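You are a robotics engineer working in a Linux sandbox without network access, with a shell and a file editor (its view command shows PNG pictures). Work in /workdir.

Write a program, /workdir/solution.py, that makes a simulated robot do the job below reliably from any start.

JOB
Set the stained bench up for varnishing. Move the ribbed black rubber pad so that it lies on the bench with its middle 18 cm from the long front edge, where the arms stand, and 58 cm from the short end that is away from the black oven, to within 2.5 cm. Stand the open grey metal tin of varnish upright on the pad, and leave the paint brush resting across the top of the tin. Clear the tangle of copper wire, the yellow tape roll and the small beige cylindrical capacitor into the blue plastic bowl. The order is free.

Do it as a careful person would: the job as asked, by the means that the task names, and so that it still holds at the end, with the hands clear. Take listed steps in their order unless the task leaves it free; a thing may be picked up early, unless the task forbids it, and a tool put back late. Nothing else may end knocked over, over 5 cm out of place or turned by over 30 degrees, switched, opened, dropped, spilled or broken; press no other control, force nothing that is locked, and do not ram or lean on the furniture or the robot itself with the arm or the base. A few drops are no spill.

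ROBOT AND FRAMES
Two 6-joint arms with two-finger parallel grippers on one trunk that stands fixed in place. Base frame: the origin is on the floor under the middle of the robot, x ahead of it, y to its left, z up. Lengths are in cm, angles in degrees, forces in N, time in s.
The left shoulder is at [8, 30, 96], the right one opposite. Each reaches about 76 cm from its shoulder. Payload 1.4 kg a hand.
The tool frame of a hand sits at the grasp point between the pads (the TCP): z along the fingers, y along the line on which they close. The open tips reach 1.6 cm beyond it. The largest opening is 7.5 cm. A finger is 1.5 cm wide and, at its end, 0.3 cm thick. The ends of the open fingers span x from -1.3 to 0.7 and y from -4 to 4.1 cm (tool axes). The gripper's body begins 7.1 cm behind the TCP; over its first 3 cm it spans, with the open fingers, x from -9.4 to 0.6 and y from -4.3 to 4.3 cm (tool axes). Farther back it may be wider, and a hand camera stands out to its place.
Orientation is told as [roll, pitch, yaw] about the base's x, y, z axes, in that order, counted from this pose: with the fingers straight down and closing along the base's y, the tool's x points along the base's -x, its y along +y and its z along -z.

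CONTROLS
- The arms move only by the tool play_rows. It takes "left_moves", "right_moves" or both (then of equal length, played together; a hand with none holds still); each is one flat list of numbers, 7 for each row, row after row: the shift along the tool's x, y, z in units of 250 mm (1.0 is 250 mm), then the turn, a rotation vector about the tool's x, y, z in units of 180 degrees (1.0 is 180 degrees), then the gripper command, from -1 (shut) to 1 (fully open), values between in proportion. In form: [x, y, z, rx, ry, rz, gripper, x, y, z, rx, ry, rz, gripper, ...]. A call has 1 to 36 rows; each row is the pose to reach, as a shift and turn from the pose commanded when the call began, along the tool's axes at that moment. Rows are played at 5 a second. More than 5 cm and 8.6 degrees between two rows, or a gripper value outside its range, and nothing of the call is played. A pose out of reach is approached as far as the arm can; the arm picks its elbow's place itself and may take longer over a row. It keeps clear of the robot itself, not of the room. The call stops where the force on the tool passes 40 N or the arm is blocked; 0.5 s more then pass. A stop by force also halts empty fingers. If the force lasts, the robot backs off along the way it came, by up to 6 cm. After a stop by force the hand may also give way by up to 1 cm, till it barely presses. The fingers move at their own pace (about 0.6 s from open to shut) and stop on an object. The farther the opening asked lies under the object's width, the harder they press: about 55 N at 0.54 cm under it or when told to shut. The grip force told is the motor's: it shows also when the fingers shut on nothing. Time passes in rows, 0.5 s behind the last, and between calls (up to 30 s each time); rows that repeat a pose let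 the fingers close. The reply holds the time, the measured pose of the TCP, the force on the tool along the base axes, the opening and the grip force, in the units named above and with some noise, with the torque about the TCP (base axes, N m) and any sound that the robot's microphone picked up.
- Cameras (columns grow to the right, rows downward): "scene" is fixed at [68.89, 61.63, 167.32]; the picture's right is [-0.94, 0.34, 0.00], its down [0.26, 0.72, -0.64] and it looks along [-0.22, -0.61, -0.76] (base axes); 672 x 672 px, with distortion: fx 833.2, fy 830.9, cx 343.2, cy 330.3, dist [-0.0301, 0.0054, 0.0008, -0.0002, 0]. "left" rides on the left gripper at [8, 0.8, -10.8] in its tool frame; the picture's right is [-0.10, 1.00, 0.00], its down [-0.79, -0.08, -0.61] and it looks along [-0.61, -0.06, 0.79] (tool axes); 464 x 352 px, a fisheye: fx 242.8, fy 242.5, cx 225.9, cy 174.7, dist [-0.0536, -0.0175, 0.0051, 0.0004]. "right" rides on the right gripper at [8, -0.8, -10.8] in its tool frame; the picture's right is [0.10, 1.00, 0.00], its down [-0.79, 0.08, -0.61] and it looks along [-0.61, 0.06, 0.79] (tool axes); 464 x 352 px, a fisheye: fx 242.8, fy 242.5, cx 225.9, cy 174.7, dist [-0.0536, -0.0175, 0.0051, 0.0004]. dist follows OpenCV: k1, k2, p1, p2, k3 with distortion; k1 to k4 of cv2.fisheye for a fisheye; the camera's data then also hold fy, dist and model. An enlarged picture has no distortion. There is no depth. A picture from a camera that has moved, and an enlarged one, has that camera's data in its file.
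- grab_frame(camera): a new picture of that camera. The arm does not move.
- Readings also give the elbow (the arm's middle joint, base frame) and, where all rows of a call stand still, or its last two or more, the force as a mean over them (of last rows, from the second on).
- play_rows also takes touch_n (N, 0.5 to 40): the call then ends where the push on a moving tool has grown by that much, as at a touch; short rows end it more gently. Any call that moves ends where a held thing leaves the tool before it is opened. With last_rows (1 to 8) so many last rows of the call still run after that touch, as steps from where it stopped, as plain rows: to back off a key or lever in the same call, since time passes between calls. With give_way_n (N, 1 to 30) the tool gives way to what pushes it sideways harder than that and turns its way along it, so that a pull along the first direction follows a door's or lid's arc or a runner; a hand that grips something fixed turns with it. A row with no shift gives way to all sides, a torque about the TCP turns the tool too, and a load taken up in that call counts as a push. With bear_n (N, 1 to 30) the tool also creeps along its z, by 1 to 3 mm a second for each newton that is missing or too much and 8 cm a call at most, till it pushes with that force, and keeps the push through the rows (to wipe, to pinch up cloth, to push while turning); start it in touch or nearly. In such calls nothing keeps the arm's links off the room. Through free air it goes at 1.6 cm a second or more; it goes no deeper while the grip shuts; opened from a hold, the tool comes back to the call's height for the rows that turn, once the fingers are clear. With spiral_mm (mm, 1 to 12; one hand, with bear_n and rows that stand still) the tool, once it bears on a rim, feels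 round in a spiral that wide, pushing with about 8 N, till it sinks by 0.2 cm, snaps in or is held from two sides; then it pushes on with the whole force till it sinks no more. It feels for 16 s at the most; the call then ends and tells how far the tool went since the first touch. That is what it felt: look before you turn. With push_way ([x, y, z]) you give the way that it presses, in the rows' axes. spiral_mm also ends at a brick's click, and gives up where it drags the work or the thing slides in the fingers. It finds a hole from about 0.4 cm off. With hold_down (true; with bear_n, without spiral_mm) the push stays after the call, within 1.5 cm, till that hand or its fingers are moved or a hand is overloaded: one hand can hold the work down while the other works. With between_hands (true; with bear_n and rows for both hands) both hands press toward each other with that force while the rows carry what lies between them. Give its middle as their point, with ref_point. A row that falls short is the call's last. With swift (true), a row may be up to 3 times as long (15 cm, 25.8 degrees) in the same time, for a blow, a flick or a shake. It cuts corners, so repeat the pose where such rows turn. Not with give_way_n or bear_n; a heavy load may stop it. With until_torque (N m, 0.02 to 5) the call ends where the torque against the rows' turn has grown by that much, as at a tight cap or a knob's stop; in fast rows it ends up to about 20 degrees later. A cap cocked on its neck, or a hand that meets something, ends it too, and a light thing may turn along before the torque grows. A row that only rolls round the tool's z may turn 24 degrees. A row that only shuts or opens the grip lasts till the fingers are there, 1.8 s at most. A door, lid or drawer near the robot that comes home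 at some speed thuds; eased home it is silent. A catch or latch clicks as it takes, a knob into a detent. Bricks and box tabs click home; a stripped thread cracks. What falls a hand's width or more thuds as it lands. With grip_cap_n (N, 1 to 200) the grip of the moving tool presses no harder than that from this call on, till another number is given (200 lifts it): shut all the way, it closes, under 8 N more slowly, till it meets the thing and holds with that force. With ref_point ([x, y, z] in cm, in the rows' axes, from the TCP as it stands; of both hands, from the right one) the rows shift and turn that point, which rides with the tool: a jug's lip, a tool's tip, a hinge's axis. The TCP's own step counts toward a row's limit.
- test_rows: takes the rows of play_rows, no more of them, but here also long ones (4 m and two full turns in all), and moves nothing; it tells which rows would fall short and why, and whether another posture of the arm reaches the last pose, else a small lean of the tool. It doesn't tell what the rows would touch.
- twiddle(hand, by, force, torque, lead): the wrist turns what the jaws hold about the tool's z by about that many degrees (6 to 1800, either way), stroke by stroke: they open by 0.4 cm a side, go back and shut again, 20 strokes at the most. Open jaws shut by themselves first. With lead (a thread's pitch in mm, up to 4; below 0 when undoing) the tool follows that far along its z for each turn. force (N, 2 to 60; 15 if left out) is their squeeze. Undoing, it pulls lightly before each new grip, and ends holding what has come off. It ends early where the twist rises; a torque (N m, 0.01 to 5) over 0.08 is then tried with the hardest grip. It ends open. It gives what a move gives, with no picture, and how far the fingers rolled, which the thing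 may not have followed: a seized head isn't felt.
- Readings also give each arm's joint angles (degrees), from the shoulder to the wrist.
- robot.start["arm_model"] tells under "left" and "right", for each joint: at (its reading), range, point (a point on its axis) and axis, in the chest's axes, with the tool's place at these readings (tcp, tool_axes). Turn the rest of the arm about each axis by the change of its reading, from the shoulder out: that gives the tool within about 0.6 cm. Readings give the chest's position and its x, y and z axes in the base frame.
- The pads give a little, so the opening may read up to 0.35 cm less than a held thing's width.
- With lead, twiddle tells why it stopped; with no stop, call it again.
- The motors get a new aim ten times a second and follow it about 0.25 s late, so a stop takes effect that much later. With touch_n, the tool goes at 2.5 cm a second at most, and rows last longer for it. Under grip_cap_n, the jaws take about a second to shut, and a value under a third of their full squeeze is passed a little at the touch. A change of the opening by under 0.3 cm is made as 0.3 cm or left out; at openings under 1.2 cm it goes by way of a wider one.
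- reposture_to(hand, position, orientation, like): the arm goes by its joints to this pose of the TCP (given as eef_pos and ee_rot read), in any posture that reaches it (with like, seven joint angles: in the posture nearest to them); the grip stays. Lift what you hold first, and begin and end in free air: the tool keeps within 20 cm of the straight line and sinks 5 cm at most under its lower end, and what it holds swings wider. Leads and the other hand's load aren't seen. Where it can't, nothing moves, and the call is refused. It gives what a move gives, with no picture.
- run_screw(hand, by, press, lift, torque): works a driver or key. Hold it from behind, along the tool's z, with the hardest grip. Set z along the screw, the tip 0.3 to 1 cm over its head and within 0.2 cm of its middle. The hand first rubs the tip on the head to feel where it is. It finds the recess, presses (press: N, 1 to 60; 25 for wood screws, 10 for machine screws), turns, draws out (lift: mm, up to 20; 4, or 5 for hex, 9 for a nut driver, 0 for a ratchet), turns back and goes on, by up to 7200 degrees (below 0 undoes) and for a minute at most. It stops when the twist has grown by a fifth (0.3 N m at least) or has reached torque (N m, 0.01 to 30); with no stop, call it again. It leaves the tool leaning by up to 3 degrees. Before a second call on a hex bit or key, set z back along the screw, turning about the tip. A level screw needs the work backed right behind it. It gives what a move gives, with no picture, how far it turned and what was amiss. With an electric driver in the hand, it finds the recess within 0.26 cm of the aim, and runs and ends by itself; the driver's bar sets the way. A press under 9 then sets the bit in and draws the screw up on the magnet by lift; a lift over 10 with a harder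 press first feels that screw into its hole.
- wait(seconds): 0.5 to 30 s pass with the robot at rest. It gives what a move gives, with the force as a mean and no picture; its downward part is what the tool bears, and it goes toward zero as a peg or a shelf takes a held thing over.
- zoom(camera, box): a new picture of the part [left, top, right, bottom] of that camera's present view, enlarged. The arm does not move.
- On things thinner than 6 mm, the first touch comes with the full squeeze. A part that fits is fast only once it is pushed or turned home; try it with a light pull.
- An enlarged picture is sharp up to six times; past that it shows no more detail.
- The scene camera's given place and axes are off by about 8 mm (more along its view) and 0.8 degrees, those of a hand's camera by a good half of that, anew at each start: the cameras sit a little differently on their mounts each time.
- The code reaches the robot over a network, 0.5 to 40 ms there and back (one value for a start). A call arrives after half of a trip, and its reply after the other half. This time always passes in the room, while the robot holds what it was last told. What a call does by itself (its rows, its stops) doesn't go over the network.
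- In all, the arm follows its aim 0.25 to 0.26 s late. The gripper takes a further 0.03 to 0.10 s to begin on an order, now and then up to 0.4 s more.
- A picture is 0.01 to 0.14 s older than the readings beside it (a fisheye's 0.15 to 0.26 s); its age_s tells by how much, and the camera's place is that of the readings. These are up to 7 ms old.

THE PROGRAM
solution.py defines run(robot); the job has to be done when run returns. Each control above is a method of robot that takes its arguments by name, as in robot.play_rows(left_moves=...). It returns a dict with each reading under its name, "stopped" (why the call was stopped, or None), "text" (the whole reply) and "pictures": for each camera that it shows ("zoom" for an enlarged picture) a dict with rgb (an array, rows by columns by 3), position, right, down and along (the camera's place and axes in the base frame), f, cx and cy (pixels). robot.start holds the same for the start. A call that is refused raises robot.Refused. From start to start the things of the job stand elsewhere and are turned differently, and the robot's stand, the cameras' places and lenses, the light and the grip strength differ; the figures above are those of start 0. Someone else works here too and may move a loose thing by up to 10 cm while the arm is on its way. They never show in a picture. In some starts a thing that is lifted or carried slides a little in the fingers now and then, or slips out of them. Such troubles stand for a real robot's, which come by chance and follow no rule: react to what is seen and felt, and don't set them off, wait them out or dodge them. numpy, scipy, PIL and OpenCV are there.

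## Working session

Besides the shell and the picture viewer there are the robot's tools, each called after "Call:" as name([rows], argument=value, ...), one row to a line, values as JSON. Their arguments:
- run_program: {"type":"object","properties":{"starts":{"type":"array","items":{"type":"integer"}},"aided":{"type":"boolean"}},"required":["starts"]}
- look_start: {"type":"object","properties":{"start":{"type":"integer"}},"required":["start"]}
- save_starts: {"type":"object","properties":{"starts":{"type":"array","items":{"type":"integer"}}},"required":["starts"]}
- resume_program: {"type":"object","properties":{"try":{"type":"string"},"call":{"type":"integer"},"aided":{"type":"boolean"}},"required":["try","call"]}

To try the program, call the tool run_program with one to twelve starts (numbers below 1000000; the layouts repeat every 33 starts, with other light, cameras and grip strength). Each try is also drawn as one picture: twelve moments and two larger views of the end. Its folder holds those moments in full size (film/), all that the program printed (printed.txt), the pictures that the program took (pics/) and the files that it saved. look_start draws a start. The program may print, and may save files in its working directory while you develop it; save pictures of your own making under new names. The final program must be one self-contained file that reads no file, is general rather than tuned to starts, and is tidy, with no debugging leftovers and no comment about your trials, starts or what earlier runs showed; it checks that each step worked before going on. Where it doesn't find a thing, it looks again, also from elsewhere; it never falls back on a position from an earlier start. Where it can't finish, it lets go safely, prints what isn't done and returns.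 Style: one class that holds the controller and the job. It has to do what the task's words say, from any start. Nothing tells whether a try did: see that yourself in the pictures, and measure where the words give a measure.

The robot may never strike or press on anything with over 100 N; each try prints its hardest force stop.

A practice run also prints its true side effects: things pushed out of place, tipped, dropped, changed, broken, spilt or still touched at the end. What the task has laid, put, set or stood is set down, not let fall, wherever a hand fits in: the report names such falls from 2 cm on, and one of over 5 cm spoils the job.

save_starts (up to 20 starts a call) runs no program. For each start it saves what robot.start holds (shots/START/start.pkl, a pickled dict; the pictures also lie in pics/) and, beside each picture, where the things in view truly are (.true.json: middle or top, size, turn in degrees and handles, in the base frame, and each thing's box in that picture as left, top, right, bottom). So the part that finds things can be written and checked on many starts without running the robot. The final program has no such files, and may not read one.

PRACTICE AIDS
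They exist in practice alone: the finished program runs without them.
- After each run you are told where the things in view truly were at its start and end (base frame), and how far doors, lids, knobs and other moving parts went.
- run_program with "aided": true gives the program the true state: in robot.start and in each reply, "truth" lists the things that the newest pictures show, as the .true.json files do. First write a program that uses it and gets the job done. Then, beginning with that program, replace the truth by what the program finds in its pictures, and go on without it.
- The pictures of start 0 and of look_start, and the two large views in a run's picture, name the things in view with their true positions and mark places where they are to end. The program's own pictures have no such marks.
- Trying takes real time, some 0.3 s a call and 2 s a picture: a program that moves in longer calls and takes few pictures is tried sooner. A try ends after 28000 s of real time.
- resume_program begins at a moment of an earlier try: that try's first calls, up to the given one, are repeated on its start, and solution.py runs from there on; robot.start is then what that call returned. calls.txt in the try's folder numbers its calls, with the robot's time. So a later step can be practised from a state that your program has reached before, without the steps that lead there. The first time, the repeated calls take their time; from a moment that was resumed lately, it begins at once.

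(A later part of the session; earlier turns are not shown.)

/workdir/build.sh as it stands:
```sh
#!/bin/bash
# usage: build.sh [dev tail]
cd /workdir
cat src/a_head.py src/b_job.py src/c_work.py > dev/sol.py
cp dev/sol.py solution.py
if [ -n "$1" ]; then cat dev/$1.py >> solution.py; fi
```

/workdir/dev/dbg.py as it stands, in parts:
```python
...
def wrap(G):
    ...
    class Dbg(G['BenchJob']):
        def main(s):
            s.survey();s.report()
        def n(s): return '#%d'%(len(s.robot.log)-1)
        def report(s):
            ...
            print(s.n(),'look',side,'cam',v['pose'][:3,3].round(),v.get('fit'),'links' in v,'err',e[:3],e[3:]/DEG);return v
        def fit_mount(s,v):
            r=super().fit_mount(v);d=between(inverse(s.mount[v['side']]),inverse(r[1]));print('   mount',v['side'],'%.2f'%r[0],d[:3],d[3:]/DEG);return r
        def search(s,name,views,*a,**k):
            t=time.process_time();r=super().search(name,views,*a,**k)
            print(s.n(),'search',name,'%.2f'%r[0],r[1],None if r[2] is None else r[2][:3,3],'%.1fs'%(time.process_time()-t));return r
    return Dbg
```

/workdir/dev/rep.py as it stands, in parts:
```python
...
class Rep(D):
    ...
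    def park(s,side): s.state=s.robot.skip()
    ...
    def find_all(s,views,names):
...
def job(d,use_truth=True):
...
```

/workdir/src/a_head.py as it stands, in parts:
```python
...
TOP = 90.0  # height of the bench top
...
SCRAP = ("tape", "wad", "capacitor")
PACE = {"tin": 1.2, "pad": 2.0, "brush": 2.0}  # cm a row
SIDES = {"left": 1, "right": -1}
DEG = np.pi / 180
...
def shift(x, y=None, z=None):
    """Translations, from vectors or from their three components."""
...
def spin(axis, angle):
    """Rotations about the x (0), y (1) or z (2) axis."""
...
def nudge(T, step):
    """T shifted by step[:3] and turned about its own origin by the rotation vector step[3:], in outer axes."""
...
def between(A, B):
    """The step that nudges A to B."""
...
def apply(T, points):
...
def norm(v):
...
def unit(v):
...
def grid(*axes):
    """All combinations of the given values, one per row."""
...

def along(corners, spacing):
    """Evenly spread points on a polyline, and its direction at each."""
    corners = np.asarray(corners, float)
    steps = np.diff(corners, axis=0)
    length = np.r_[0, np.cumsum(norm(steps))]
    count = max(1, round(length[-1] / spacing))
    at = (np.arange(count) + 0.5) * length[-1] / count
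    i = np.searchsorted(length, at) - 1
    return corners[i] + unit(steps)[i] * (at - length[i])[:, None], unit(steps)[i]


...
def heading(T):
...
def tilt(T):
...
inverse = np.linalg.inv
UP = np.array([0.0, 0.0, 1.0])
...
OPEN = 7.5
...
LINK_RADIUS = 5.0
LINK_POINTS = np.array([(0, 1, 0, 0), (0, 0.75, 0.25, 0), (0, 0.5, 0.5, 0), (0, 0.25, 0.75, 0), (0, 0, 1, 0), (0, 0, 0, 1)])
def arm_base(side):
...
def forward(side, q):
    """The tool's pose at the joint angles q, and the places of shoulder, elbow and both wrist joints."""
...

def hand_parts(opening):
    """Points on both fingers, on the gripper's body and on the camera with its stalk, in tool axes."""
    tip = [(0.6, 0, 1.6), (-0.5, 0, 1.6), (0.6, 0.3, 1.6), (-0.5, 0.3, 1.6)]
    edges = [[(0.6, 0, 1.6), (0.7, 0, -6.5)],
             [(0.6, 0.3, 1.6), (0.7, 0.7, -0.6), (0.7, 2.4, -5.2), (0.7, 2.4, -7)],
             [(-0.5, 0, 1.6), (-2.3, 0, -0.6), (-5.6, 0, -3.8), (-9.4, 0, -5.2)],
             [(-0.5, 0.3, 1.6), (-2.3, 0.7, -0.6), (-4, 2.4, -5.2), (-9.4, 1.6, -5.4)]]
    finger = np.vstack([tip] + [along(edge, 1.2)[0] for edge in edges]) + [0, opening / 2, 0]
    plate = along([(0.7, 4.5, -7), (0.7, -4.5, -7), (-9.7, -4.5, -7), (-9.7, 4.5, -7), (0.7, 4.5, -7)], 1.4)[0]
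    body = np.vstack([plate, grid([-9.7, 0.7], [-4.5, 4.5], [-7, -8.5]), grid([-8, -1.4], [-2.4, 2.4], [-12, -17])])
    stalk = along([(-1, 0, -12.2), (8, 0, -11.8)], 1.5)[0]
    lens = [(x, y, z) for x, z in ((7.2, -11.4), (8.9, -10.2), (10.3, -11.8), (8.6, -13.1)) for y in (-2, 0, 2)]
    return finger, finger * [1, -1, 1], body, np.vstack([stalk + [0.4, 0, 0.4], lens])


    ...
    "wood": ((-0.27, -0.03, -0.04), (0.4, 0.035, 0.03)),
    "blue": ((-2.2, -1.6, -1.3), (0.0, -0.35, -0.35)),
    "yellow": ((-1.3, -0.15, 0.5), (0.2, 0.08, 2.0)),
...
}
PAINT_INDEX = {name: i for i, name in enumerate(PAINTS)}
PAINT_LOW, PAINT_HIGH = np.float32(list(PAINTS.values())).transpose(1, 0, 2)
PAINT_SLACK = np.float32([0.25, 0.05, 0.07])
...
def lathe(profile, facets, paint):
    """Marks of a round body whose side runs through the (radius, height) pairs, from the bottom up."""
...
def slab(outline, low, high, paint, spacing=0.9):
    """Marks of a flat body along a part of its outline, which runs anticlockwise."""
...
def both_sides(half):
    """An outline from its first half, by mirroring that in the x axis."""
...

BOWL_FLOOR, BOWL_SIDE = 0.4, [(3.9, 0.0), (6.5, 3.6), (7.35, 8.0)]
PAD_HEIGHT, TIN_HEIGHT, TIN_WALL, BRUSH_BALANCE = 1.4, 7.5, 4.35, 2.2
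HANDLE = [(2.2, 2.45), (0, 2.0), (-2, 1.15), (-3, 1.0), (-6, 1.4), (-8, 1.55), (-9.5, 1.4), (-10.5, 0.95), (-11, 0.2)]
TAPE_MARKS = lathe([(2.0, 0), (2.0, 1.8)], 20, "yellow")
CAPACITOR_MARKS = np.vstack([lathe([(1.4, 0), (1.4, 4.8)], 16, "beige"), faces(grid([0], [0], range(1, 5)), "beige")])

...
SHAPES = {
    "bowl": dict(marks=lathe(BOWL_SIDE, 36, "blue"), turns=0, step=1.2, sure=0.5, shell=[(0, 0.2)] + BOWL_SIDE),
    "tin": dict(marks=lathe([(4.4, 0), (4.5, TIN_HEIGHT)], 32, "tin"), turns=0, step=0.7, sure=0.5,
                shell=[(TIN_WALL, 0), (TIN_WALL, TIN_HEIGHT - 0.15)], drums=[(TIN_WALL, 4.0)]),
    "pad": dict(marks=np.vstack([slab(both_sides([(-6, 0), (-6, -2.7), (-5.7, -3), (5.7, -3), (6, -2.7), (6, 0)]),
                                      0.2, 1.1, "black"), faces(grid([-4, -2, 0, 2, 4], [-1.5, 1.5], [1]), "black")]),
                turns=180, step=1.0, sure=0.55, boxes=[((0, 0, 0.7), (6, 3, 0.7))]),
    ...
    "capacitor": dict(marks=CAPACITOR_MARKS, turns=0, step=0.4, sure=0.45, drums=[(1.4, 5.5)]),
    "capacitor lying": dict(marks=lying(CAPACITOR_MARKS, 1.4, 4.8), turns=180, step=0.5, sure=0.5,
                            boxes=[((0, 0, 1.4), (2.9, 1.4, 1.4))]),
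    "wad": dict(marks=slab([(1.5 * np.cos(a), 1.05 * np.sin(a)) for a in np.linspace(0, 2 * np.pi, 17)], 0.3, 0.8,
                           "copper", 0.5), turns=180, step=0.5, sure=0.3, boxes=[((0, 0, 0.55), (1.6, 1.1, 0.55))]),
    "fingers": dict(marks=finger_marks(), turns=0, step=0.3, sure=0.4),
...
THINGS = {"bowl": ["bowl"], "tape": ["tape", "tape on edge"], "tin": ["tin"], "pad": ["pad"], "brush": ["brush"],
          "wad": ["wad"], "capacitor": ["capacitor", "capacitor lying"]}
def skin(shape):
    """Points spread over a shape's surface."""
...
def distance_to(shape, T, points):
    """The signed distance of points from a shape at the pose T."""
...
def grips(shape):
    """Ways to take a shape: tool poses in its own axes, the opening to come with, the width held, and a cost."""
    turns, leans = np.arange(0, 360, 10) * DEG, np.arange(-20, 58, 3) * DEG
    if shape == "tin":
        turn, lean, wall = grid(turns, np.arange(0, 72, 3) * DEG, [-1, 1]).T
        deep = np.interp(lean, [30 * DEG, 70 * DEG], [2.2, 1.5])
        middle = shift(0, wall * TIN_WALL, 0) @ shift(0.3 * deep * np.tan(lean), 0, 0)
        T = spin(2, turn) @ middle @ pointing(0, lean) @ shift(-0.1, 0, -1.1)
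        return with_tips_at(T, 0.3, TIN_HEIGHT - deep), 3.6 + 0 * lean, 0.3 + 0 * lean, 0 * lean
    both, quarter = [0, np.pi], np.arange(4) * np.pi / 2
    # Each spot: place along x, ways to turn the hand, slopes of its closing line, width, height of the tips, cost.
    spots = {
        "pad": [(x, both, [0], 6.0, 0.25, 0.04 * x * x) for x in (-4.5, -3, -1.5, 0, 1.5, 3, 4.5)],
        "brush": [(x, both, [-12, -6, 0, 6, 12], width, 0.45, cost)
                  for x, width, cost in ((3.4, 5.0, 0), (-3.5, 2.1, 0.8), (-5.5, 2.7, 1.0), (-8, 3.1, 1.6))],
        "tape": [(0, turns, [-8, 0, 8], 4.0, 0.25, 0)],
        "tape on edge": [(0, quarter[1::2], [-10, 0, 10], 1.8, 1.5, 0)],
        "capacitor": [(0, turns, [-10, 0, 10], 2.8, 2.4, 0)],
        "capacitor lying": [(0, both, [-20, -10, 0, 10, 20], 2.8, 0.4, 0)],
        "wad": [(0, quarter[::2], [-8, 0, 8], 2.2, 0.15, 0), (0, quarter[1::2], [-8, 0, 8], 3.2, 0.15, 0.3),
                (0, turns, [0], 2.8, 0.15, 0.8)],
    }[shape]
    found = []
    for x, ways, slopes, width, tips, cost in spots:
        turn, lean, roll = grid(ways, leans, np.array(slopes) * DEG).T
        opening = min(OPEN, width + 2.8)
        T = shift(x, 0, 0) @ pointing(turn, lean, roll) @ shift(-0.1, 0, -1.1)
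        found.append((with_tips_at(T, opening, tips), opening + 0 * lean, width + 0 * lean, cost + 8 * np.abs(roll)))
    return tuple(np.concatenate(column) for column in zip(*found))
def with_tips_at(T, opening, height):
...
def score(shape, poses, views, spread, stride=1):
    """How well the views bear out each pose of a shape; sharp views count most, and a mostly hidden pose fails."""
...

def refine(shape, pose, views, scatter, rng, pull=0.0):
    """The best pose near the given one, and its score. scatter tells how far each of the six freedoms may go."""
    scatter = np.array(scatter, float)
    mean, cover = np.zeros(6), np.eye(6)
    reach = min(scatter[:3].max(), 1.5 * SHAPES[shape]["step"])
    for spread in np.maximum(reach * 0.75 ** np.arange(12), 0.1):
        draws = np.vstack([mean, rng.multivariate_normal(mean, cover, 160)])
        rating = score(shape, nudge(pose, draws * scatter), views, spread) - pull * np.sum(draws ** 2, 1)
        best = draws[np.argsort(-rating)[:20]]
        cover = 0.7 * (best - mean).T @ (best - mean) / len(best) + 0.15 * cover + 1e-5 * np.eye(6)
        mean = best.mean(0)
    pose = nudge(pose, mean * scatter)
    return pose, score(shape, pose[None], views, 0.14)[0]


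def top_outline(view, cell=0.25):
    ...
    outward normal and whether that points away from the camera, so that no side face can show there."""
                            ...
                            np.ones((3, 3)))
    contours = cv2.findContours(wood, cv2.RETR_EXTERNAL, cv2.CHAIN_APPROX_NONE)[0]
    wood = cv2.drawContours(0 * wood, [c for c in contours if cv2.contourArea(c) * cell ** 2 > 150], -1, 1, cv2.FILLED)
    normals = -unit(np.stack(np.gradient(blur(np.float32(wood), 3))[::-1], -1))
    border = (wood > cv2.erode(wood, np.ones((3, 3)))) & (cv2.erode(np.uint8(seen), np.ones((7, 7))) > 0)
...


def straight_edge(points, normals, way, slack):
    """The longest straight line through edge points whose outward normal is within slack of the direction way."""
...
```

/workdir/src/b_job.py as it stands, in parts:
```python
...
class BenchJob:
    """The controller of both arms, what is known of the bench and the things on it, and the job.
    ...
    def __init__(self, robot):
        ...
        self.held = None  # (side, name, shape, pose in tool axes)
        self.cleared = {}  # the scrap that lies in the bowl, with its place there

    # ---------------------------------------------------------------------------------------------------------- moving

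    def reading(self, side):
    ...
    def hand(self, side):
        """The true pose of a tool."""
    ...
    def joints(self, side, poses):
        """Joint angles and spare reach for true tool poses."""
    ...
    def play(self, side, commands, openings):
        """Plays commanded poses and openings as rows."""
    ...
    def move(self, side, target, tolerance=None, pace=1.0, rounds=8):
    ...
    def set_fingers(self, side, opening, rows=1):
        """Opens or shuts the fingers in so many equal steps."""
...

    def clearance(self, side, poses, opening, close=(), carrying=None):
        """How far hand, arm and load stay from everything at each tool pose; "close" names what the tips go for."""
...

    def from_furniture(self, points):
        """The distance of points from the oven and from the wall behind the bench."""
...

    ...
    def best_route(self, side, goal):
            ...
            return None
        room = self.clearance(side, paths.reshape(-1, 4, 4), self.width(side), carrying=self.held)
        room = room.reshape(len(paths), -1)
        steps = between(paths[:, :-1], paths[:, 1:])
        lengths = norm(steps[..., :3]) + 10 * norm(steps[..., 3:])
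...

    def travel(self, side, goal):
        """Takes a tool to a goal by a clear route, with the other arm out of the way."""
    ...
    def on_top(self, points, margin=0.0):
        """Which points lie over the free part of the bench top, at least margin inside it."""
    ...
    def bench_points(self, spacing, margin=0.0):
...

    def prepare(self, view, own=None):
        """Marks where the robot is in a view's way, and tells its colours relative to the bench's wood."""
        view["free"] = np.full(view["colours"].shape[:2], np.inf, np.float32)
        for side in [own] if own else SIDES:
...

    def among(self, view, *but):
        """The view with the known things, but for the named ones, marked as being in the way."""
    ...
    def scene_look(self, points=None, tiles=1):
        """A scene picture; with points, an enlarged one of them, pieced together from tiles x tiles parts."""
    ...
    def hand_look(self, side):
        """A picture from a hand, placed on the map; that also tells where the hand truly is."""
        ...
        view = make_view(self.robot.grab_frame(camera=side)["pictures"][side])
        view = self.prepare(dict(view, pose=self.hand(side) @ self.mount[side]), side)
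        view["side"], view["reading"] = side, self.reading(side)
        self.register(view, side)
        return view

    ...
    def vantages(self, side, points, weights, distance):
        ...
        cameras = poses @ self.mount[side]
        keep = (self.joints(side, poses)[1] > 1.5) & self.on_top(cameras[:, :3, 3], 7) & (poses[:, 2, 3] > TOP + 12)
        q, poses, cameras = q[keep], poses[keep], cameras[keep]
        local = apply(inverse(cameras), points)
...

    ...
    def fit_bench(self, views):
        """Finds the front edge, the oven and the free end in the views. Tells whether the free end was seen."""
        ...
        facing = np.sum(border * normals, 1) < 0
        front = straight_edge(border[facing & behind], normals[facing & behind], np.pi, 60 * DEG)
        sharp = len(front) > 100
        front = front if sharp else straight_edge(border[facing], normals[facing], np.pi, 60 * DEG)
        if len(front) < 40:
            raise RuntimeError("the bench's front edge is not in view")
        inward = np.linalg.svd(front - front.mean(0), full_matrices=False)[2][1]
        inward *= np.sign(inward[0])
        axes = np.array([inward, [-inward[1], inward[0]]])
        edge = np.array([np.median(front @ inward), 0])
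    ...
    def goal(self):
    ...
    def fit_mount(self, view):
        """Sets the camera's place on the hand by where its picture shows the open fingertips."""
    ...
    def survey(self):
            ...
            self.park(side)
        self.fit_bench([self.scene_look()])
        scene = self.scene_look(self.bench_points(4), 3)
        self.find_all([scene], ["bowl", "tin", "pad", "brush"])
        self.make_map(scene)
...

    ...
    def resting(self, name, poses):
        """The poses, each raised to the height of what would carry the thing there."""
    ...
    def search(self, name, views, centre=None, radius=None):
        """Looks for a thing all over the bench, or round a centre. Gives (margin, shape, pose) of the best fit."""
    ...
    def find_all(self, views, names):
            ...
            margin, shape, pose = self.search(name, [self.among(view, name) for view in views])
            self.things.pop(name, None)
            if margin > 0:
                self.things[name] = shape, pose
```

View /workdir/dev/a.png

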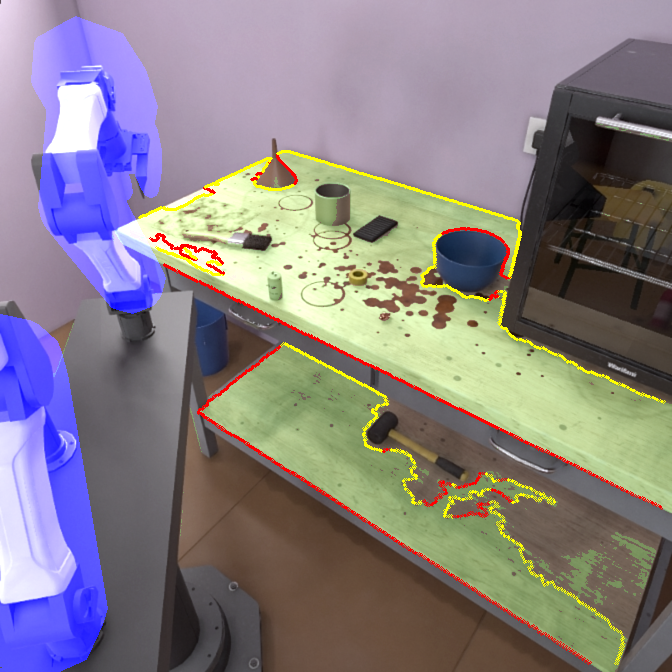

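```bash
cd /workdir; python3 - <<'E'
s=open('/workdir/src/a_head.py').read()
a=s.index('    "blue": ((');b=s.index('}\nPAINT_INDEX')
s=s[:a]+'''    "blue": ((-2.2, -1.2, -1.0), (-0.4, -0.12, -0.27)),
    "yellow": ((-1.2, -0.08, 0.3), (0.2, 0.05, 1.5)),
    "black": ((-3.0, -0.12, -0.22), (-0.75, 0.01, 0.0)),
    "bristle": ((-3.0, -0.08, -0.18), (-0.6, 0.08, 0.02)),
    "steel": ((-1.0, -0.12, -0.25), (0.6, 0.02, -0.06)),
    "handle": ((-0.7, 0.03, 0.0), (0.15, 0.15, 0.16)),
    "finger": ((-3.0, -0.25, -0.40), (-0.3, 0.0, 0.0)),
    "tin": ((-1.7, -0.07, -0.15), (0.2, 0.06, 0.10)),
    "beige": ((-0.8, -0.06, -0.03), (0.15, 0.0, 0.08)),
    "copper": ((-1.6, 0.12, 0.0), (0.1, 0.8, 0.5)),
'''+s[b:]
s=s.replace("BOWL_FLOOR, BOWL_SIDE = 0.4, [(3.9, 0.0), (6.5, 3.6), (7.35, 8.0)]","BOWL_SIDE = [(4.1, 0.0), (5.7, 1.5), (6.45, 3.8), (7.4, 7.95)]\nBOWL_INSIDE = [(0, 0.4), (3.8, 0.4), (5.3, 1.9), (6.2, 4.0), (7.15, 8.0)]")
s=s.replace('shell=[(0, 0.2)] + BOWL_SIDE','shell=np.add(BOWL_INSIDE, [0.1, -0.12])')
s=s.replace("lathe([(4.4, 0), (4.5, TIN_HEIGHT)], 32","lathe([(4.47, 0), (4.35, TIN_HEIGHT)], 32")
s=s.replace('''both_sides([(-6, 0), (-6, -2.7), (-5.7, -3), (5.7, -3), (6, -2.7), (6, 0)]),
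                                      0.2, 1.1, "black")''','''both_sides(PAD_OUTLINE), 0.4, 0.9, "black")''')
s=s.replace('TAPE_MARKS =','PAD_OUTLINE = [(-5.95, 0), (-5.95, -2.45), (-5.45, -2.95), (5.45, -2.95), (5.95, -2.45), (5.95, 0)]\nTAPE_MARKS =',1)
s=s.replace("lathe([(2.0, 0), (2.0, 1.8)]","lathe([(1.98, 0), (1.98, 1.75)]").replace("(1.4, 4.8)]","(1.4, 4.95)]").replace("CAPACITOR_MARKS, 1.4, 4.8)","CAPACITOR_MARKS, 1.4, 4.95)")
s=s.replace('''slab([(1.5 * np.cos(a), 1.05 * np.sin(a)) for a in np.linspace(0, 2 * np.pi, 17)], 0.3, 0.8,
                           "copper", 0.5), turns=180, step=0.5, sure=0.3, boxes=[((0, 0, 0.55), (1.6, 1.1, 0.55))]),''','''lathe([(1.15, 0.3), (1.15, 0.8)], 20, "copper"), turns=0, step=0.4, sure=0.25, drums=[(1.5, 1.1)]),''')
s=s.replace('''        "wad": [(0, quarter[::2], [-8, 0, 8], 2.2, 0.15, 0), (0, quarter[1::2], [-8, 0, 8], 3.2, 0.15, 0.3),
                (0, turns, [0], 2.8, 0.15, 0.8)],''','''        "wad": [(0, turns, [-6, 0, 6], 2.6, 0.1, 0)],''')
s=s.replace('''    both, quarter = [0, np.pi], np.arange(4) * np.pi / 2
''','''    both = np.array([0, np.pi])
''').replace("quarter[1::2]","both + np.pi / 2")
s=s.replace('''def hand_parts(''','''def backed(poses, distance, steep=1):
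    """Tool poses drawn back by that distance, between along the fingers and (the more, the steeper) straight up."""
    return shift(distance * unit(steep * UP - poses[..., :3, 2])) @ poses


def hand_parts(''')
s=s.replace('''def refine(shape, pose, views, scatter, rng, pull=0.0):
    """The best pose near the given one, and its score. scatter tells how far each of the six freedoms may go."""''','''def refine(shape, pose, views, scatter, rng, pull=0.0, pivot=None):
    """The best pose near the given one, and its score. scatter tells how far each of the six freedoms may go; the
    shape turns about its origin, or about the pivot."""
    pivot = shift(pose[:3, 3] if pivot is None else pivot)
    rest = inverse(pivot) @ pose''')
s=s.replace("score(shape, nudge(pose, draws * scatter), views","score(shape, nudge(pivot, draws * scatter) @ rest, views").replace("pose = nudge(pose, mean * scatter)\n","pose = nudge(pivot, mean * scatter) @ rest\n")
s=s.replace('''    contours = cv2.findContours(wood, cv2.RETR_EXTERNAL, cv2.CHAIN_APPROX_NONE)[0]
    wood = cv2.drawContours(0 * wood, [c for c in contours if cv2.contourArea(c) * cell ** 2 > 150], -1, 1, cv2.FILLED)
''','''    contours = sorted(cv2.findContours(wood, cv2.RETR_EXTERNAL, cv2.CHAIN_APPROX_NONE)[0], key=cv2.contourArea)
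    contours = [c for c in contours[-3 if "side" in view else -1:] if cv2.contourArea(c) * cell ** 2 > 100]
    wood = cv2.drawContours(0 * wood, contours, -1, 1, cv2.FILLED)
''')
s=s.replace('''PACE = {''','''HOVER, NEAR = 7.0, 3.5  # how far back from a grip the hand stops to look
PACE = {''')
open('/workdir/src/a_head.py','w').write(s)

s=open('/workdir/src/b_job.py').read()
a=s.index("    def clearance(");b=s.index("    def from_furniture(")
s=s[:a]+'''    def clearance(self, side, poses, opening, load=None, close=(), without=()):
        """How far arm, hand and load (points in tool axes) stay from everything at each tool pose.

        Fingers and load are meant to touch what "close" names. The things named by "without" count as gone.
        """
        parts = (*hand_parts(opening), np.zeros((0, 3)) if load is None else load)
        sizes = [len(part) for part in parts]
        points = np.float32(apply(poses, np.vstack(parts)))
        leeway = {name: np.repeat(np.float32([0, 0, 0, 0, 0.8] if name == "bowl" else [2, 2, 0, 0, 2.5]), sizes)
                  for name in close}
        links = np.float32(LINK_POINTS @ forward(side, self.joints(side, poses)[0])[1])
        room = np.min([(points[..., 2] - TOP + leeway.get("bench", 0)).min(1), self.from_furniture(points).min(1) - 1,
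                       self.from_furniture(links).min(1) - LINK_RADIUS], axis=0)
        for name, (shape, pose) in self.things.items():
            near = norm(poses[:, :3, 3] - pose[:3, 3]) < 23 + SHAPES[shape]["size"]
            if name not in without and near.any():
                room[near] = np.minimum(room[near], (distance_to(shape, pose, points[near]) + leeway.get(name, 0)).min(1))
        return room

'''+s[b:]
s=s.replace('''        room = self.clearance(side, paths.reshape(-1, 4, 4), self.width(side), carrying=self.held)
        room = room.reshape(len(paths), -1)
''','''        load = apply(self.held[3], skin(self.held[2])) if self.held else None
        room = self.clearance(side, paths.reshape(-1, 4, 4), self.width(side), load).reshape(len(paths), -1)
''')
s=s.replace('''        front = straight_edge(border[facing & behind], normals[facing & behind], np.pi, 60 * DEG)
        sharp = len(front) > 100
        front = front if sharp else straight_edge(border[facing], normals[facing], np.pi, 60 * DEG)
        if len(front) < 40:
            raise RuntimeError("the bench's front edge is not in view")
        inward = np.linalg.svd(front - front.mean(0), full_matrices=False)[2][1]
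        inward *= np.sign(inward[0])
''','''        front = straight_edge(border[facing], normals[facing], np.pi, 60 * DEG)
        if len(front) < 40:
            raise RuntimeError("the bench's front edge is not in view")
        inward = line_normal(front)
        inner = straight_edge(border[facing & behind], normals[facing & behind], np.arctan2(*-inward[::-1]), 5 * DEG)
        sharp = len(inner) > 100
        front, inward = (inner, line_normal(inner)) if sharp else (front, inward)
''')
s=s.replace('''        keep = (self.joints(side, poses)[1] > 1.5) & self.on_top(cameras[:, :3, 3], 7) & (poses[:, 2, 3] > TOP + 12)
''','''        keep = (self.joints(side, poses)[1] > 1.5) & (poses[:, 2, 3] > TOP + 12)
        keep &= self.on_top(cameras[:, :3, 3], 7 if self.located else 14)
''')
s=s.replace('''        view = self.prepare(dict(view, pose=self.hand(side) @ self.mount[side]), side)
        view["side"], view["reading"] = side, self.reading(side)
''','''        view = self.prepare(dict(view, pose=self.hand(side) @ self.mount[side], side=side, reading=self.reading(side)))
''')
s=s.replace('''    def prepare(self, view, own=None):
        """Marks where the robot is in a view's way, and tells its colours relative to the bench's wood."""
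''','''    def prepare(self, view):
        """Marks where the robot is in a view's way, and tells its colours relative to the bench's wood."""
        own = view.get("side")
''')
s=s.replace('''        self.fit_bench([self.scene_look()])
''','''        scene = self.scene_look()
        self.fit_bench([scene])
        self.fit_bench([self.prepare(scene)])
''')
s=s.replace('''        self.find_all([scene], ["bowl", "tin", "pad", "brush"])''','''        self.find_all([scene], THINGS)''')
s=s.replace('''            self.things.pop(name, None)
            if margin > 0:
                self.things[name] = shape, pose
''','''            self.things.pop(name, None)
            if margin > 0:
                self.things[name] = shape, pose
''')
open('/workdir/src/b_job.py','w').write(s)
s=open('/workdir/src/a_head.py').read()
s+='''

def line_normal(points):
    """The normal of the line through the points, on the side of the base's x axis."""
    normal = np.linalg.svd(points - points.mean(0), full_matrices=False)[2][1]
    return normal * np.sign(normal[0])
'''
open('/workdir/src/a_head.py','w').write(s)
E
cat > src/c_work.py <<'E'

    def track(self, name, views, strict=0.0):
        """Finds a known thing again in new views, at its place or near it. Tells how far it has moved, or None."""
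        shape, pose = self.things[name]
        views = [self.among(view, name) for view in views]
        found, margin = self.fit(name, shape, pose, views, 0.6)
        best = margin, shape, found
        if margin < 0.1:
            elsewhere = self.search(name, views, pose[:3, 3], 13)
            best = elsewhere if elsewhere[0] > max(margin + 0.05, strict) else best
        margin, new_shape, found = best
        if margin < 0:
            return None
        turns = SHAPES[new_shape]["turns"] * DEG
        if turns:
            found = found @ spin(2, turns * np.round((heading(pose) - heading(found)) / turns))
        self.things[name] = new_shape, found
        step = between(pose, found)
        return norm(step[:3]) + norm(step[3:]) * SHAPES[shape]["size"] + 10 * (new_shape != shape)

    def unchanged(self, views, name, around):
        """Whether the named thing (if any) and the others round a place are still where they were thought to be."""
        moved = self.track(name, views) if name else 0
        if moved is None:
            raise RuntimeError(f"the {name} is not where it was")
        for other, (shape, pose) in list(self.things.items()):
            if other != name and norm((pose[:3, 3] - around)[:2]) < 24 + SHAPES[shape]["size"]:
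                shift_seen = self.track(other, views, 0.15)
                if shift_seen is None or shift_seen < 2:
                    self.things[other] = shape, pose
                else:
                    moved = max(moved, shift_seen)
        return moved < 2

    def fit_held(self, view):
        """Finds how the held thing sits in the hand. Tells how far it has slid, or None if it is not seen there."""
        side, name, shape, inside = self.held
        view = dict(self.among(view, name), pose=self.mount[side])
        fits = [refine(shape, spin(1, turn * DEG) @ inside, [view], [0.5, 0.15, 0.5, 1.5 * DEG, 4 * DEG, 1.5 * DEG],
                       self.rng, 0.003, np.zeros(3)) + (turn,) for turn in (0, -9, 9)]
        pose, rating, _ = max(fits, key=lambda fit: fit[1] - 0.004 * abs(fit[2]))
        if rating < SHAPES[shape]["sure"] - 0.05:
            return None
        self.held = side, name, shape, pose
        return norm(apply(pose, skin(shape)) - apply(inside, skin(shape))).max()

    # -------------------------------------------------------------------------------------------------------- planning

    def effort(self, side, poses, opening, back, steep, **more):
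        """What it costs to come to each tool pose from that far back: infinite if out of reach or in collision."""
        spare = np.minimum(self.joints(side, poses)[1], self.joints(side, backed(poses, back, steep))[1] + 0.2)
        lean = np.arccos(np.clip(-poses[:, 2, 2], -1, 1))
        cost = np.where(spare > 0.6, 2 * np.exp(-np.abs(spare) / 1.5) + ((lean - 15 * DEG) / (35 * DEG)) ** 2, np.inf)
        cost += more.pop("costs")
        best = np.argsort(cost)[:min(1500, np.isfinite(cost).sum())]
        room = np.zeros(len(poses))
        if len(best):
            room[best] = np.min([self.clearance(side, backed(poses[best], back * part, steep), opening, **more)
                                 for part in ((0, 0.3, 0.6, 1) if back > 4 else (0, 1))], axis=0)
        return np.where(room > 0.35, cost + 5 * np.exp(-np.abs(room) / 0.9), np.inf)

    def grip_costs(self, name, side, without=()):
        """The cost of each way to take a thing with that hand."""
        shape, pose = self.things[name]
        local, openings, _, costs = grips(shape)
        for opening in np.unique(openings):
            same = openings == opening
            costs[same] = self.effort(side, pose @ local[same], opening, HOVER, 1, costs=costs[same],
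                                      close=("bench", name, self.carrier(name)), without=without)
        return costs

    def best_place(self, side, name, shape, inside, width, site, without=()):
        """The cheapest of a site's places for a thing that sits like that in the hand: its cost and the thing's pose."""
        places, costs = site["places"](side, shape, inside)
        costs = self.effort(side, places @ inverse(inside), min(OPEN, width + 1.6), site["back"], site["steep"],
                            costs=costs, load=apply(inside, skin(shape)), close=("bench", site["on"]),
                            without=(name, *without))
        return costs.min(), places[np.argmin(costs)]

    def plan(self, name, site, without=()):
        """The best hand and grip (its index) to take a thing to a site, or None."""
        shape, pose = self.things[name]
        local, _, widths, _ = grips(shape)
        plans = []
        for side in SIDES:
            costs = self.grip_costs(name, side, without) + self.shunned(name, side, pose @ local)
            if side not in self.parked:
                costs += 0.3 * norm(between(self.hand(side), pose @ local)[:, 3:]) - 0.6
            for _ in range(2 if name in SCRAP else 6):
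                index = np.argmin(costs)
                if not costs[index] < min([np.inf] + [plan[0] - 0.5 for plan in plans]):
                    break
                cost = self.best_place(side, name, shape, inverse(local[index]), widths[index], site, without)[0]
                plans.append((costs[index] + cost, side, index))
                steps = between(local[index], local)
                costs[norm(steps[:, :3]) + 5 * norm(steps[:, 3:]) < 1.4] = np.inf
        best = min(plans, default=(np.inf,))
        return best[1:] if np.isfinite(best[0]) else None

    def shunned(self, name, side, poses):
        """An extra cost for grips like those that have failed on that thing."""
        steps = [between(pose, poses) for other, hand, pose in self.failed if (other, hand) == (name, side)]
        return sum(1.5 * np.exp(-norm(step[:, :3]) / 6 - norm(step[:, 3:]) / 0.5) for step in steps)

    def carrier(self, name):
        """What a thing rests on."""
        height = self.things[name][1][2, 3] - TOP
        return "bench" if height < 0.7 else "pad" if height < 4 else "tin"

    # A site tells the places for a thing with their costs, what it rests on there, and the way in.

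    def level_site(self, name, on, middle):
        """Upright, with the thing's point of balance on the point that middle() gives."""
        start = heading(self.things[name][1])

        def places(side, shape, inside):
            turns = np.arange(-180, 180, 5) * DEG
            poses = shift(middle()) @ spin(2, start + turns) @ shift(-BRUSH_BALANCE * (name == "brush"), 0, 0)
            return poses, np.abs(turns) * (1.0 if name == "pad" else 0.3)

        return dict(places=places, on=on, back=2.5, steep=12)

    def free_site(self, name, start, away_from, towards):
        """A free spot of the bench, away from some points and near another."""
        points = self.bench_points(3)
        points = points[self.on_top(points, 8) & (norm(points - self.goal()) < 32)]
        size = SHAPES[THINGS[name][0]]["size"]
        gap = np.min([norm((points - point)[:, :2]) for point in away_from], axis=0) - size
        points, gap = points[gap > 6], gap[gap > 6]

        def places(side, shape, inside):
            turns = np.arange(-180, 180, 15) * DEG
            costs = 0.06 * norm(points - towards) + 3 * np.exp((6 - gap) / 3)
            return ((shift(points)[:, None] @ spin(2, start + turns)).reshape(-1, 4, 4),
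                    (costs[:, None] + 0.4 * np.abs(turns)).ravel())

        return dict(places=places, on="bench", back=2.5, steep=12)

    def bowl_site(self):
        """Low in the bowl, just above its floor or what lies there already."""

        def places(side, shape, inside):
            bowl = self.things["bowl"][1][:3, 3]
            draws = self.rng.uniform([0, -10, -1, -1, 0, 0], [360, 66, 1, 1, 360, 1], (60000, 6))
            turn, lean, roll, spread, bearing, rise = draws.T * np.array([DEG, DEG, 40 * DEG, 1, DEG, 1])[:, None]
            poses = spin(2, turn) @ spin(1, np.pi - lean) @ spin(2, roll * 3) @ inside
            middle = apply(poses, skin(shape)).mean(1)
            radius = 4.5 * np.abs(spread)
            poses = shift(radius * np.cos(bearing), radius * np.sin(bearing), 2.5) @ shift(-middle) @ poses
            keep = self.joints(side, shift(bowl) @ poses @ inverse(inside))[1] > -0.5
            poses, radius, gap = poses[keep], radius[keep], 0.55 + 3.2 * rise[keep] ** 3
            points = apply(poses, skin(shape))
            floor = np.interp(norm(points[..., :2]), *np.transpose(BOWL_INSIDE))
            for other, spot in self.cleared.items():
                heap = np.interp(norm(points[..., :2] - spot), [2, 3], [HEAP[other], 0])
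                floor = np.maximum(floor, heap)
            poses = shift(0, 0, (floor - points[..., 2]).max(1) + gap) @ poses
            height = apply(poses, skin(shape))[..., 2].mean(1)
            return shift(bowl) @ poses, 1.2 * height + 0.15 * np.abs(radius - 1.8)

        return dict(places=places, on="bowl", back=11.0, steep=1)

    def site_for(self, name):
        if name in SCRAP:
            return self.bowl_site()
        if name == "pad":
            return self.level_site(name, "bench", self.goal)
        on, height = ("pad", PAD_HEIGHT) if name == "tin" else ("tin", TIN_HEIGHT)
        return self.level_site(name, on, lambda: self.things[on][1][:3, 3] + height * UP)

    # -------------------------------------------------------------------------------------------------------- handling

    def back_away(self, side, distance):
        """Draws a hand back from where it is by as much of that distance as it can reach."""
        poses = np.array([backed(self.hand(side), part * distance, steep)
                          for part in (1, 0.75, 0.5, 0.25) for steep in (1, 0.3)])
        poses = poses[self.joints(side, poses)[1] > 0.1]
        if len(poses):
            self.move(side, poses[0], pace=1.2)

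    def take(self, name, side, index):
        """Grips a thing and lifts it a little. False if something has moved, so that a new plan is needed."""
        shape = self.things[name][0]
        grip, opening, width, _ = (column[index] for column in grips(shape))

        def target(back):
            return backed(self.things[name][1] @ grip, back)

        self.failed.append((name, side, target(0)))
        self.travel(side, target(HOVER))
        self.set_fingers(side, opening)
        if not self.unchanged([self.hand_look(side)], name, target(0)[:3, 3]):
            self.failed.pop()
            return False
        self.move(side, target(NEAR), 0.4)
        moved = self.track(name, [self.hand_look(side)])
        if moved is not None and moved > 2:
            self.failed.pop()
            return False
        if moved is None and not self.unchanged([self.scene_look(around(target(0)[:3, 3], 14))], name, target(0)[:3, 3]):
            return False
        self.move(side, target(NEAR - 1), 0.2)
        self.move(side, target(0), 0.15, rounds=5)
        if norm(between(self.hand(side), target(0))[:3]) > 0.7:
            raise RuntimeError(f"the fingers did not come down round the {name}")
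        openings = np.r_[np.arange(opening, max(width - 0.8, 1.2), -0.7)[1:], 0, 0, 0]
        self.play(side, np.tile(self.command[side], (len(openings), 1, 1)), openings)
        if abs(self.width(side) - width + 0.1) > (1.3 if name == "wad" else 0.9):
            self.set_fingers(side, opening, 3)
            raise RuntimeError(f"the grip on the {name} is {self.width(side)} cm wide")
        inside = inverse(self.hand(side)) @ self.things.pop(name)[1]
        inside[1, 3] -= (inside @ grip)[1, 3]
        self.held = side, name, shape, inside
        self.move(side, backed(self.hand(side), 2.5, 6), 0.5, pace=0.6)
        self.check_hold(self.hand_look(side) if name not in SCRAP else None)
        return True

    def check_hold(self, view=None):
        """Makes sure that the thing is still in the hand, and tells how far it has slid there."""
        side, name = self.held[:2]
        slid = self.fit_held(view) if view else 0
        if (slid is None) if name == "tin" else self.width(side) < 0.7:
            self.held = None
            raise RuntimeError(f"the {name} is not in the hand")
        return slid or 0

    def put(self, site):
        """Carries the held thing to a site, sets it down there and draws the hand back."""
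        side, name, shape, _ = self.held
        on = site["on"] if site["on"] != "bench" else None
        for _ in range(4):
            cost, place = self.best_place(side, name, shape, self.held[3], self.width(side), site)
            if not np.isfinite(cost):
                raise RuntimeError(f"no room to set the {name} down")
            before = self.things[on][1] if on else np.eye(4)
            self.travel(side, backed(place @ inverse(self.held[3]), site["back"], site["steep"]))
            views = [self.hand_look(side), self.scene_look(around(place[:3, 3], 16))]
            slid = self.check_hold(views[0] if name not in SCRAP else None)
            hidden = name == "tin"
            if self.unchanged(views, None if hidden else on, place[:3, 3]) and slid < 2:
                break
            if hidden and on and "pad" in self.undone():
                raise RuntimeError("the pad has been moved")
        else:
            raise RuntimeError(f"the place for the {name} keeps changing")
        place = shift(self.things[on][1][:3, 3] - before[:3, 3]) @ place if on else place
        tool = place @ inverse(self.held[3])
        if on == "bowl":
            self.move(side, backed(tool, 8), 0.4)
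            self.move(side, backed(tool, 2), 0.3)
            self.move(side, tool, 0.3, rounds=3)
        else:
            self.move(side, backed(tool, 1.2, 12), 0.2)
            self.move(side, shift(0, 0, -0.35) @ tool, 0.2, pace=0.4, rounds=3)
        self.check_hold()
        if (self.hand(side) - tool)[2, 3] > (2.5 if on == "bowl" else 0.9):
            self.move(side, backed(tool, site["back"], site["steep"]))
            raise RuntimeError(f"the {name} does not come down")
        self.let_go(on)

    def let_go(self, on):
        side, name, shape, inside = self.held
        pose = self.hand(side) @ inside
        self.set_fingers(side, min(OPEN, self.width(side) + (2.6 if name == "tin" else 1.6)), 3)
        self.held = None
        self.failed = [entry for entry in self.failed if entry[0] != name]
        if on == "bowl":
            self.cleared[name] = (apply(pose, skin(shape)).mean(0) - self.things["bowl"][1][:3, 3])[:2]
            self.back_away(side, 11)
            return
        self.things[name] = shape, self.resting(name, (shift(pose[:3, 3]) @ spin(2, heading(pose)))[None])[0]
        self.back_away(side, HOVER)
        if self.track(name, [self.hand_look(side)]) is None:
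            raise RuntimeError(f"the {name} is not where it was set down")

    def draw_nearer(self):
        """Draws the pad towards an arm, with the shut fingertips pressed on its top."""
        pose = self.things["pad"][1]
        turn, lean, roll, x = grid(np.arange(0, 360, 5), np.arange(30, 76, 3), np.arange(-112, 113, 14), [-4.4, 4.4]).T
        local = shift(x, 0, PAD_HEIGHT) @ spin(2, turn * DEG) @ spin(1, np.pi - lean * DEG) @ spin(2, roll * DEG)
        local = with_tips_at(local @ shift(0, 0, -1.5), 0.6, PAD_HEIGHT)
        plans = []
        for side in SIDES:
            costs = self.effort(side, pose @ local, 0, 3.5, 1, costs=self.shunned("pad", side, pose @ local),
                                close=("bench", "pad"))
            for index in np.argsort(costs)[:min(40, np.isfinite(costs).sum())]:
                for length in (13, 9, 5):
                    pull = unit(pose[:3, 0] * np.sign(x[index]) + unit((arm_base(side) - pose[:3, 3]) * [1, 1, 0]))
                    path = shift(np.linspace(0, length, 8)[:, None] * pull) @ pose @ local[index]
                    load = apply(inverse(local[index]), skin("pad"))
                    room = self.clearance(side, path, 0, load, close=("bench",), without=("pad",)).min()
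                    if room > 1 and self.joints(side, path)[1].min() > 0.5:
                        plans.append((costs[index] - 0.3 * length + 2 / room, side, index, length * pull))
        if not plans:
            raise RuntimeError("the pad is out of reach")
        _, side, index, pull = min(plans, key=lambda plan: plan[0])
        self.travel(side, backed(pose @ local[index], 3.5))
        self.set_fingers(side, 0)
        if self.unchanged([self.hand_look(side), self.scene_look(around(pose[:3, 3], 16))], "pad", pose[:3, 3]):
            pose = self.things["pad"][1]
            touch = pose @ local[index]
            self.failed.append(("pad", side, touch))
            self.move(side, backed(touch, 1), 0.25)
            self.move(side, shift(0, 0, -DRAW_PRESS) @ touch, pace=0.5)
            self.move(side, shift(pull - DRAW_PRESS * UP) @ touch, pace=0.6)
            self.move(side, backed(shift(pull) @ touch, 6, 12))
            self.things["pad"] = "pad", shift(0.8 * pull) @ pose
            self.track("pad", [self.hand_look(side), self.scene_look(around(pose[:3, 3] + pull / 2, 18))])
        self.set_fingers(side, OPEN)

    def bring(self, name, site):
        """One step towards getting a thing to a site: the move itself, or else one that makes it possible."""
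        plan = self.plan(name, site)
        if plan:
            if self.take(name, *plan):
                self.put(site)
            return
        pose = self.things[name][1]
        end = self.things["bowl"][1][:3, 3] if name in SCRAP else self.goal()
        others = [other for other in self.things if other not in (name, "bowl", site["on"], self.carrier(name))]
        for other in sorted(others, key=lambda other: (other not in SCRAP, other == "tin")):
            there = self.things[other][1]
            if min(norm(there[:3, 3] - pose[:3, 3]), norm(there[:3, 3] - end)) < 30 and self.plan(name, site, (other,)):
                aside = self.free_site(other, heading(there), [pose[:3, 3], self.goal()], there[:3, 3])
                if self.shift_to(other, [self.site_for(other), aside] if other in SCRAP else [aside]):
                    return
        if not self.shift_to(name, [self.free_site(name, heading(pose), [pose[:3, 3]], end)]):
            if name != "pad":
                raise RuntimeError(f"no hand can take the {name} to its place")
            self.draw_nearer()

    def shift_to(self, name, sites):
        """Takes a thing to the first of the sites for which there is a plan; False if there is none."""
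        for site in sites:
            plan = self.plan(name, site)
            if plan:
                if self.take(name, *plan):
                    self.put(site)
                return True
        return False

    def undone(self):
        """The things that are not yet where they belong, in the order of the work."""
        names = [name for name in SCRAP if name not in self.cleared]
        at = {name: apply(pose, np.array([[BRUSH_BALANCE * (name == "brush"), 0, 0]]))[0]
              for name, (_, pose) in self.things.items()}
        loaded = "tin" in at and self.carrier("tin") == "pad"
        done = "pad" in at and norm(at["pad"] - self.goal()) < (1.8 if loaded else 1.0)
        names += [] if done else ["pad"]
        done = done and loaded and norm((at["tin"] - at["pad"])[:2]) < 1.6
        names += [] if done else ["tin"]
        done = done and "brush" in at and self.carrier("brush") == "tin" and norm((at["brush"] - at["tin"])[:2]) < 2.5
        return names + ([] if done else ["brush"])

    def work(self):
        self.survey()
        for _ in range(20):
            names = self.undone()
            if not names:
                break
            self.bring(names[0], self.site_for(names[0]))
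        for side in SIDES:
            self.park(side)


def run(robot):
    BenchJob(robot).work()
E
python3 - <<'E'
s=open('/workdir/src/a_head.py').read()
s=s.replace('''PACE = {''','''HEAP = {"tape": 2.4, "wad": 1.7, "capacitor": 3.4}  # how high each piece lies in the bowl
DRAW_PRESS = 2.0  # how far below the pad's top the soft arm is sent to press on it
PACE = {''')
s=s.replace('''def along(''','''def around(point, radius):
    """Points on the bench top and a hand's width above it, round a point."""
    return np.r_[point[:2], TOP] + grid([-radius, 0, radius], [-radius, 0, radius], [0, 9])


def along(''')
open('/workdir/src/a_head.py','w').write(s)
s=open('/workdir/src/b_job.py').read()
s=s.replace('''        self.cleared = {}  # the scrap that lies in the bowl, with its place there
''','''        self.cleared = {}  # the scrap that lies in the bowl, with its place there
        self.failed = []  # (name, side, tool pose) of the grips that came to nothing
''')
open('/workdir/src/b_job.py','w').write(s)
s=open('/workdir/dev/dbg.py').read()
s=s.replace('''            s.survey();s.report()
''','''            s.work()
        def survey(s):
            super().survey();s.report()
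        def terr(s,n):
            T=s.robot.truth
            return (s.things[n][1]-T[n])[:3,3] if n in T and n in s.things else ''
        def track(s,name,views,strict=0.0):
            r=super().track(name,views,strict)
            if not strict or (r or 0)>2: print(s.n(),'track',name,r if r is None else '%.2f'%r,'%.2f'%s.lastm,'terr',s.terr(name))
            return r
        def fit(s,*a):
            r=super().fit(*a)
            if a[-1]==0.6: s.lastm=r[1]
            return r
        def fit_held(s,v):
            a=s.held[3];r=super().fit_held(v);d=between(a,s.held[3]);print(s.n(),'fit_held',r,d[:3],d[3:]/DEG);return r
        def plan(s,name,site,without=()):
            t=time.process_time();r=super().plan(name,site,without);x=''
            if r:
                sh,P=s.things[name];g=grips(sh)[0][r[1]];T=P@g;q,sp=s.joints(r[0],T);x='%s at %s lean %.0f q %s spare %.1f'%(r[0],g[:3,3],np.arccos(-T[2,2])/DEG,(q/DEG).round(),sp)
            print(s.n(),'PLAN',name,site['on'],without,x,'%.1fs'%(time.process_time()-t));return r
        def best_place(s,side,name,shape,inside,width,site,without=()):
            r=super().best_place(side,name,shape,inside,width,site,without)
            if s.held:
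                T=r[1]@inverse(inside);print(s.n(),'place %.1f'%r[0],apply(r[1],skin(shape)).mean(0),'lean %.0f tilt %.0f'%(np.arccos(-T[2,2])/DEG,tilt(r[1])/DEG),'low %.1f'%(apply(r[1],skin(shape))[:,2].min()),'room %.1f'%s.clearance(side,T[None],min(7.5,width+1.6),close=('bench',))[0])
            return r
        def settle(s,side,target,tol,rounds=8):
            n=len(s.robot.log);m0=between(s.hand(side),target);super().settle(side,target,tol,rounds);m=between(s.hand(side),target)
            print('     settle',m0[:3],'->',m[:3],'%.1f deg'%(norm(m[3:])/DEG),len(s.robot.log)-n,'trim',s.trim[side][:3],'F',s.state[side+'_ft_force'],'w',s.width(side))
''').replace("def fit_mount(s,v):","def fit_mount_(s,v):")
s=s.replace('''            print(s.n(),'search',''','''            if not a: print(s.n(),'search',''')
open('/workdir/dev/dbg.py','w').write(s)
E
./build.sh rec; cd dev; python3 - <<'E'
from rep import *
J=job('../runs/007_start0',False);J.survey();J.parked={'left','right'}
for n in ['tape','wad','capacitor','pad']: J.plan(n,J.site_for(n))
J.things['pad']=('pad',shift(J.goal()))
J.plan('tin',J.site_for('tin'))
J.things['tin']=('tin',shift(J.goal()+1.4*UP))
J.plan('brush',J.site_for('brush'))
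E
```

```text
#3 bench False -1 front -0.5 end -23.2 ang -0.2 oven 93.5
#3 bench False -1 front -0.5 end -23.2 ang -0.2 oven 93.8
#13 search bowl 0.28 bowl [ 48.42 -24.64  90.  ] 0.5s
#13 search tape 0.38 tape [60.29 -3.45 90.  ] 1.0s
#13 search tin 0.20 tin [62.66 16.27 90.  ] 0.5s
#13 search pad 0.32 pad [59.83  3.2  90.  ] 0.6s
#13 search brush 0.24 brush [46.12 25.96 90.  ] 1.7s
#13 search wad 1.05 wad [58.12 -9.05 90.  ] 0.7s
#13 search capacitor 0.12 capacitor [38.93 11.26 90.  ] 1.7s
#16 look left cam [ 48.  13. 122.] (np.int64(125), 126) True err [ 0.11  0.88 -0.41] [ 0.28  2.39 -0.41]
#16 bench False -1 front -0.6 end -18.8 ang -0.2 oven 93.7
#19 look left cam [ 45.  30. 123.] (np.int64(80), 85) True err [-0.08  0.33 -0.57] [-1.1   2.17 -0.63]
#19 bench True -1 front -0.5 end 0.3 ang -0.2 oven 93.7
#22 look left cam [ 42.  46. 126.] (np.int64(57), 58) True err [ 0.13  0.18 -0.39] [-1.94  1.35 -0.56]
#22 bench True -1 front -0.5 end 0.5 ang -0.2 oven 93.7
#25 look left cam [ 48.  26. 122.] (np.int64(88), 89) True err [ 0.05  0.59 -0.31] [-0.53  2.37 -0.39]
#25 bench True -1 front -0.4 end 0.5 ang -0.2 oven 93.8
#30 look right cam [ 41. -15. 118.] (np.int64(88), 88) True err [-0.54 -0.58 -1.81] [-1.04  1.12 -1.14]
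#30 bench True -1 front -0.5 end 0.5 ang -0.2 oven 93.7
#33 look right cam [ 42. -13. 128.] (np.int64(103), 103) True err [-0.65 -0.44 -1.79] [-1.14  0.95 -1.04]
#33 bench True -1 front -0.5 end 0.5 ang -0.2 oven 93.7
#33 bench True -1 front -0.2 end 0.7 ang -0.1 oven 94.8
#33 search bowl 0.30 bowl [ 48.78 -25.33  90.  ] 2.5s
#33 search tape 0.36 tape [60.78 -3.87 90.  ] 5.7s
#33 search tin 0.20 tin [63.2  16.12 90.  ] 2.8s
#33 search pad 0.27 pad [60.32  2.83 90.  ] 3.5s
#33 search brush 0.22 brush [46.47 25.85 90.  ] 10.3s
#33 search wad 0.89 wad [58.61 -9.57 90.  ] 1.7s
#33 search capacitor 0.09 capacitor [39.31 11.15 90.  ] 10.6s
goal err [-0.21  0.66  0.  ] length 95.5
   bowl [-0.32 -0.23  0.  ] 
   tape [-0.12  0.13  0.  ] 
   tin [0.   0.32 0.  ] 
   pad [-0.08  0.23  0.  ] 180
   brush [-0.33 -0.15  0.  ] 1
   wad [0.11 0.03 0.  ] 
   capacitor [-0.29  0.15  0.  ] 
#33 PLAN tape bowl () right at [-0.55 -0.46  1.79] lean 46 q [ 23.  46.  62.  26. -13. -12.] spare 4.5 2.3s
#33 PLAN wad bowl () right at [-0.55 -0.2   1.74] lean 37 q [21. 42. 65. 34. -0.  1.] spare 5.1 1.9s
#33 PLAN capacitor bowl () right at [-0.34 -0.41  4.06] lean 34 q [51. 36. 69. 40.  0.  0.] spare 5.9 4.3s
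#33 PLAN pad bench () left at [-5.13  0.    1.86] lean 40 q [-34.  44.  65.  35. -23. -27.] spare 5.0 0.1s
#33 PLAN tin pad () left at [-0.13  4.35  7.12] lean 45 q [-12.  38.  66.  29.  -9.  -8.] spare 5.2 0.1s
#33 PLAN brush tin () right at [-6.26  0.    1.95] lean 49 q [ 47.  60.  38.  36. -24. -23.] spare 1.2 0.2s
```

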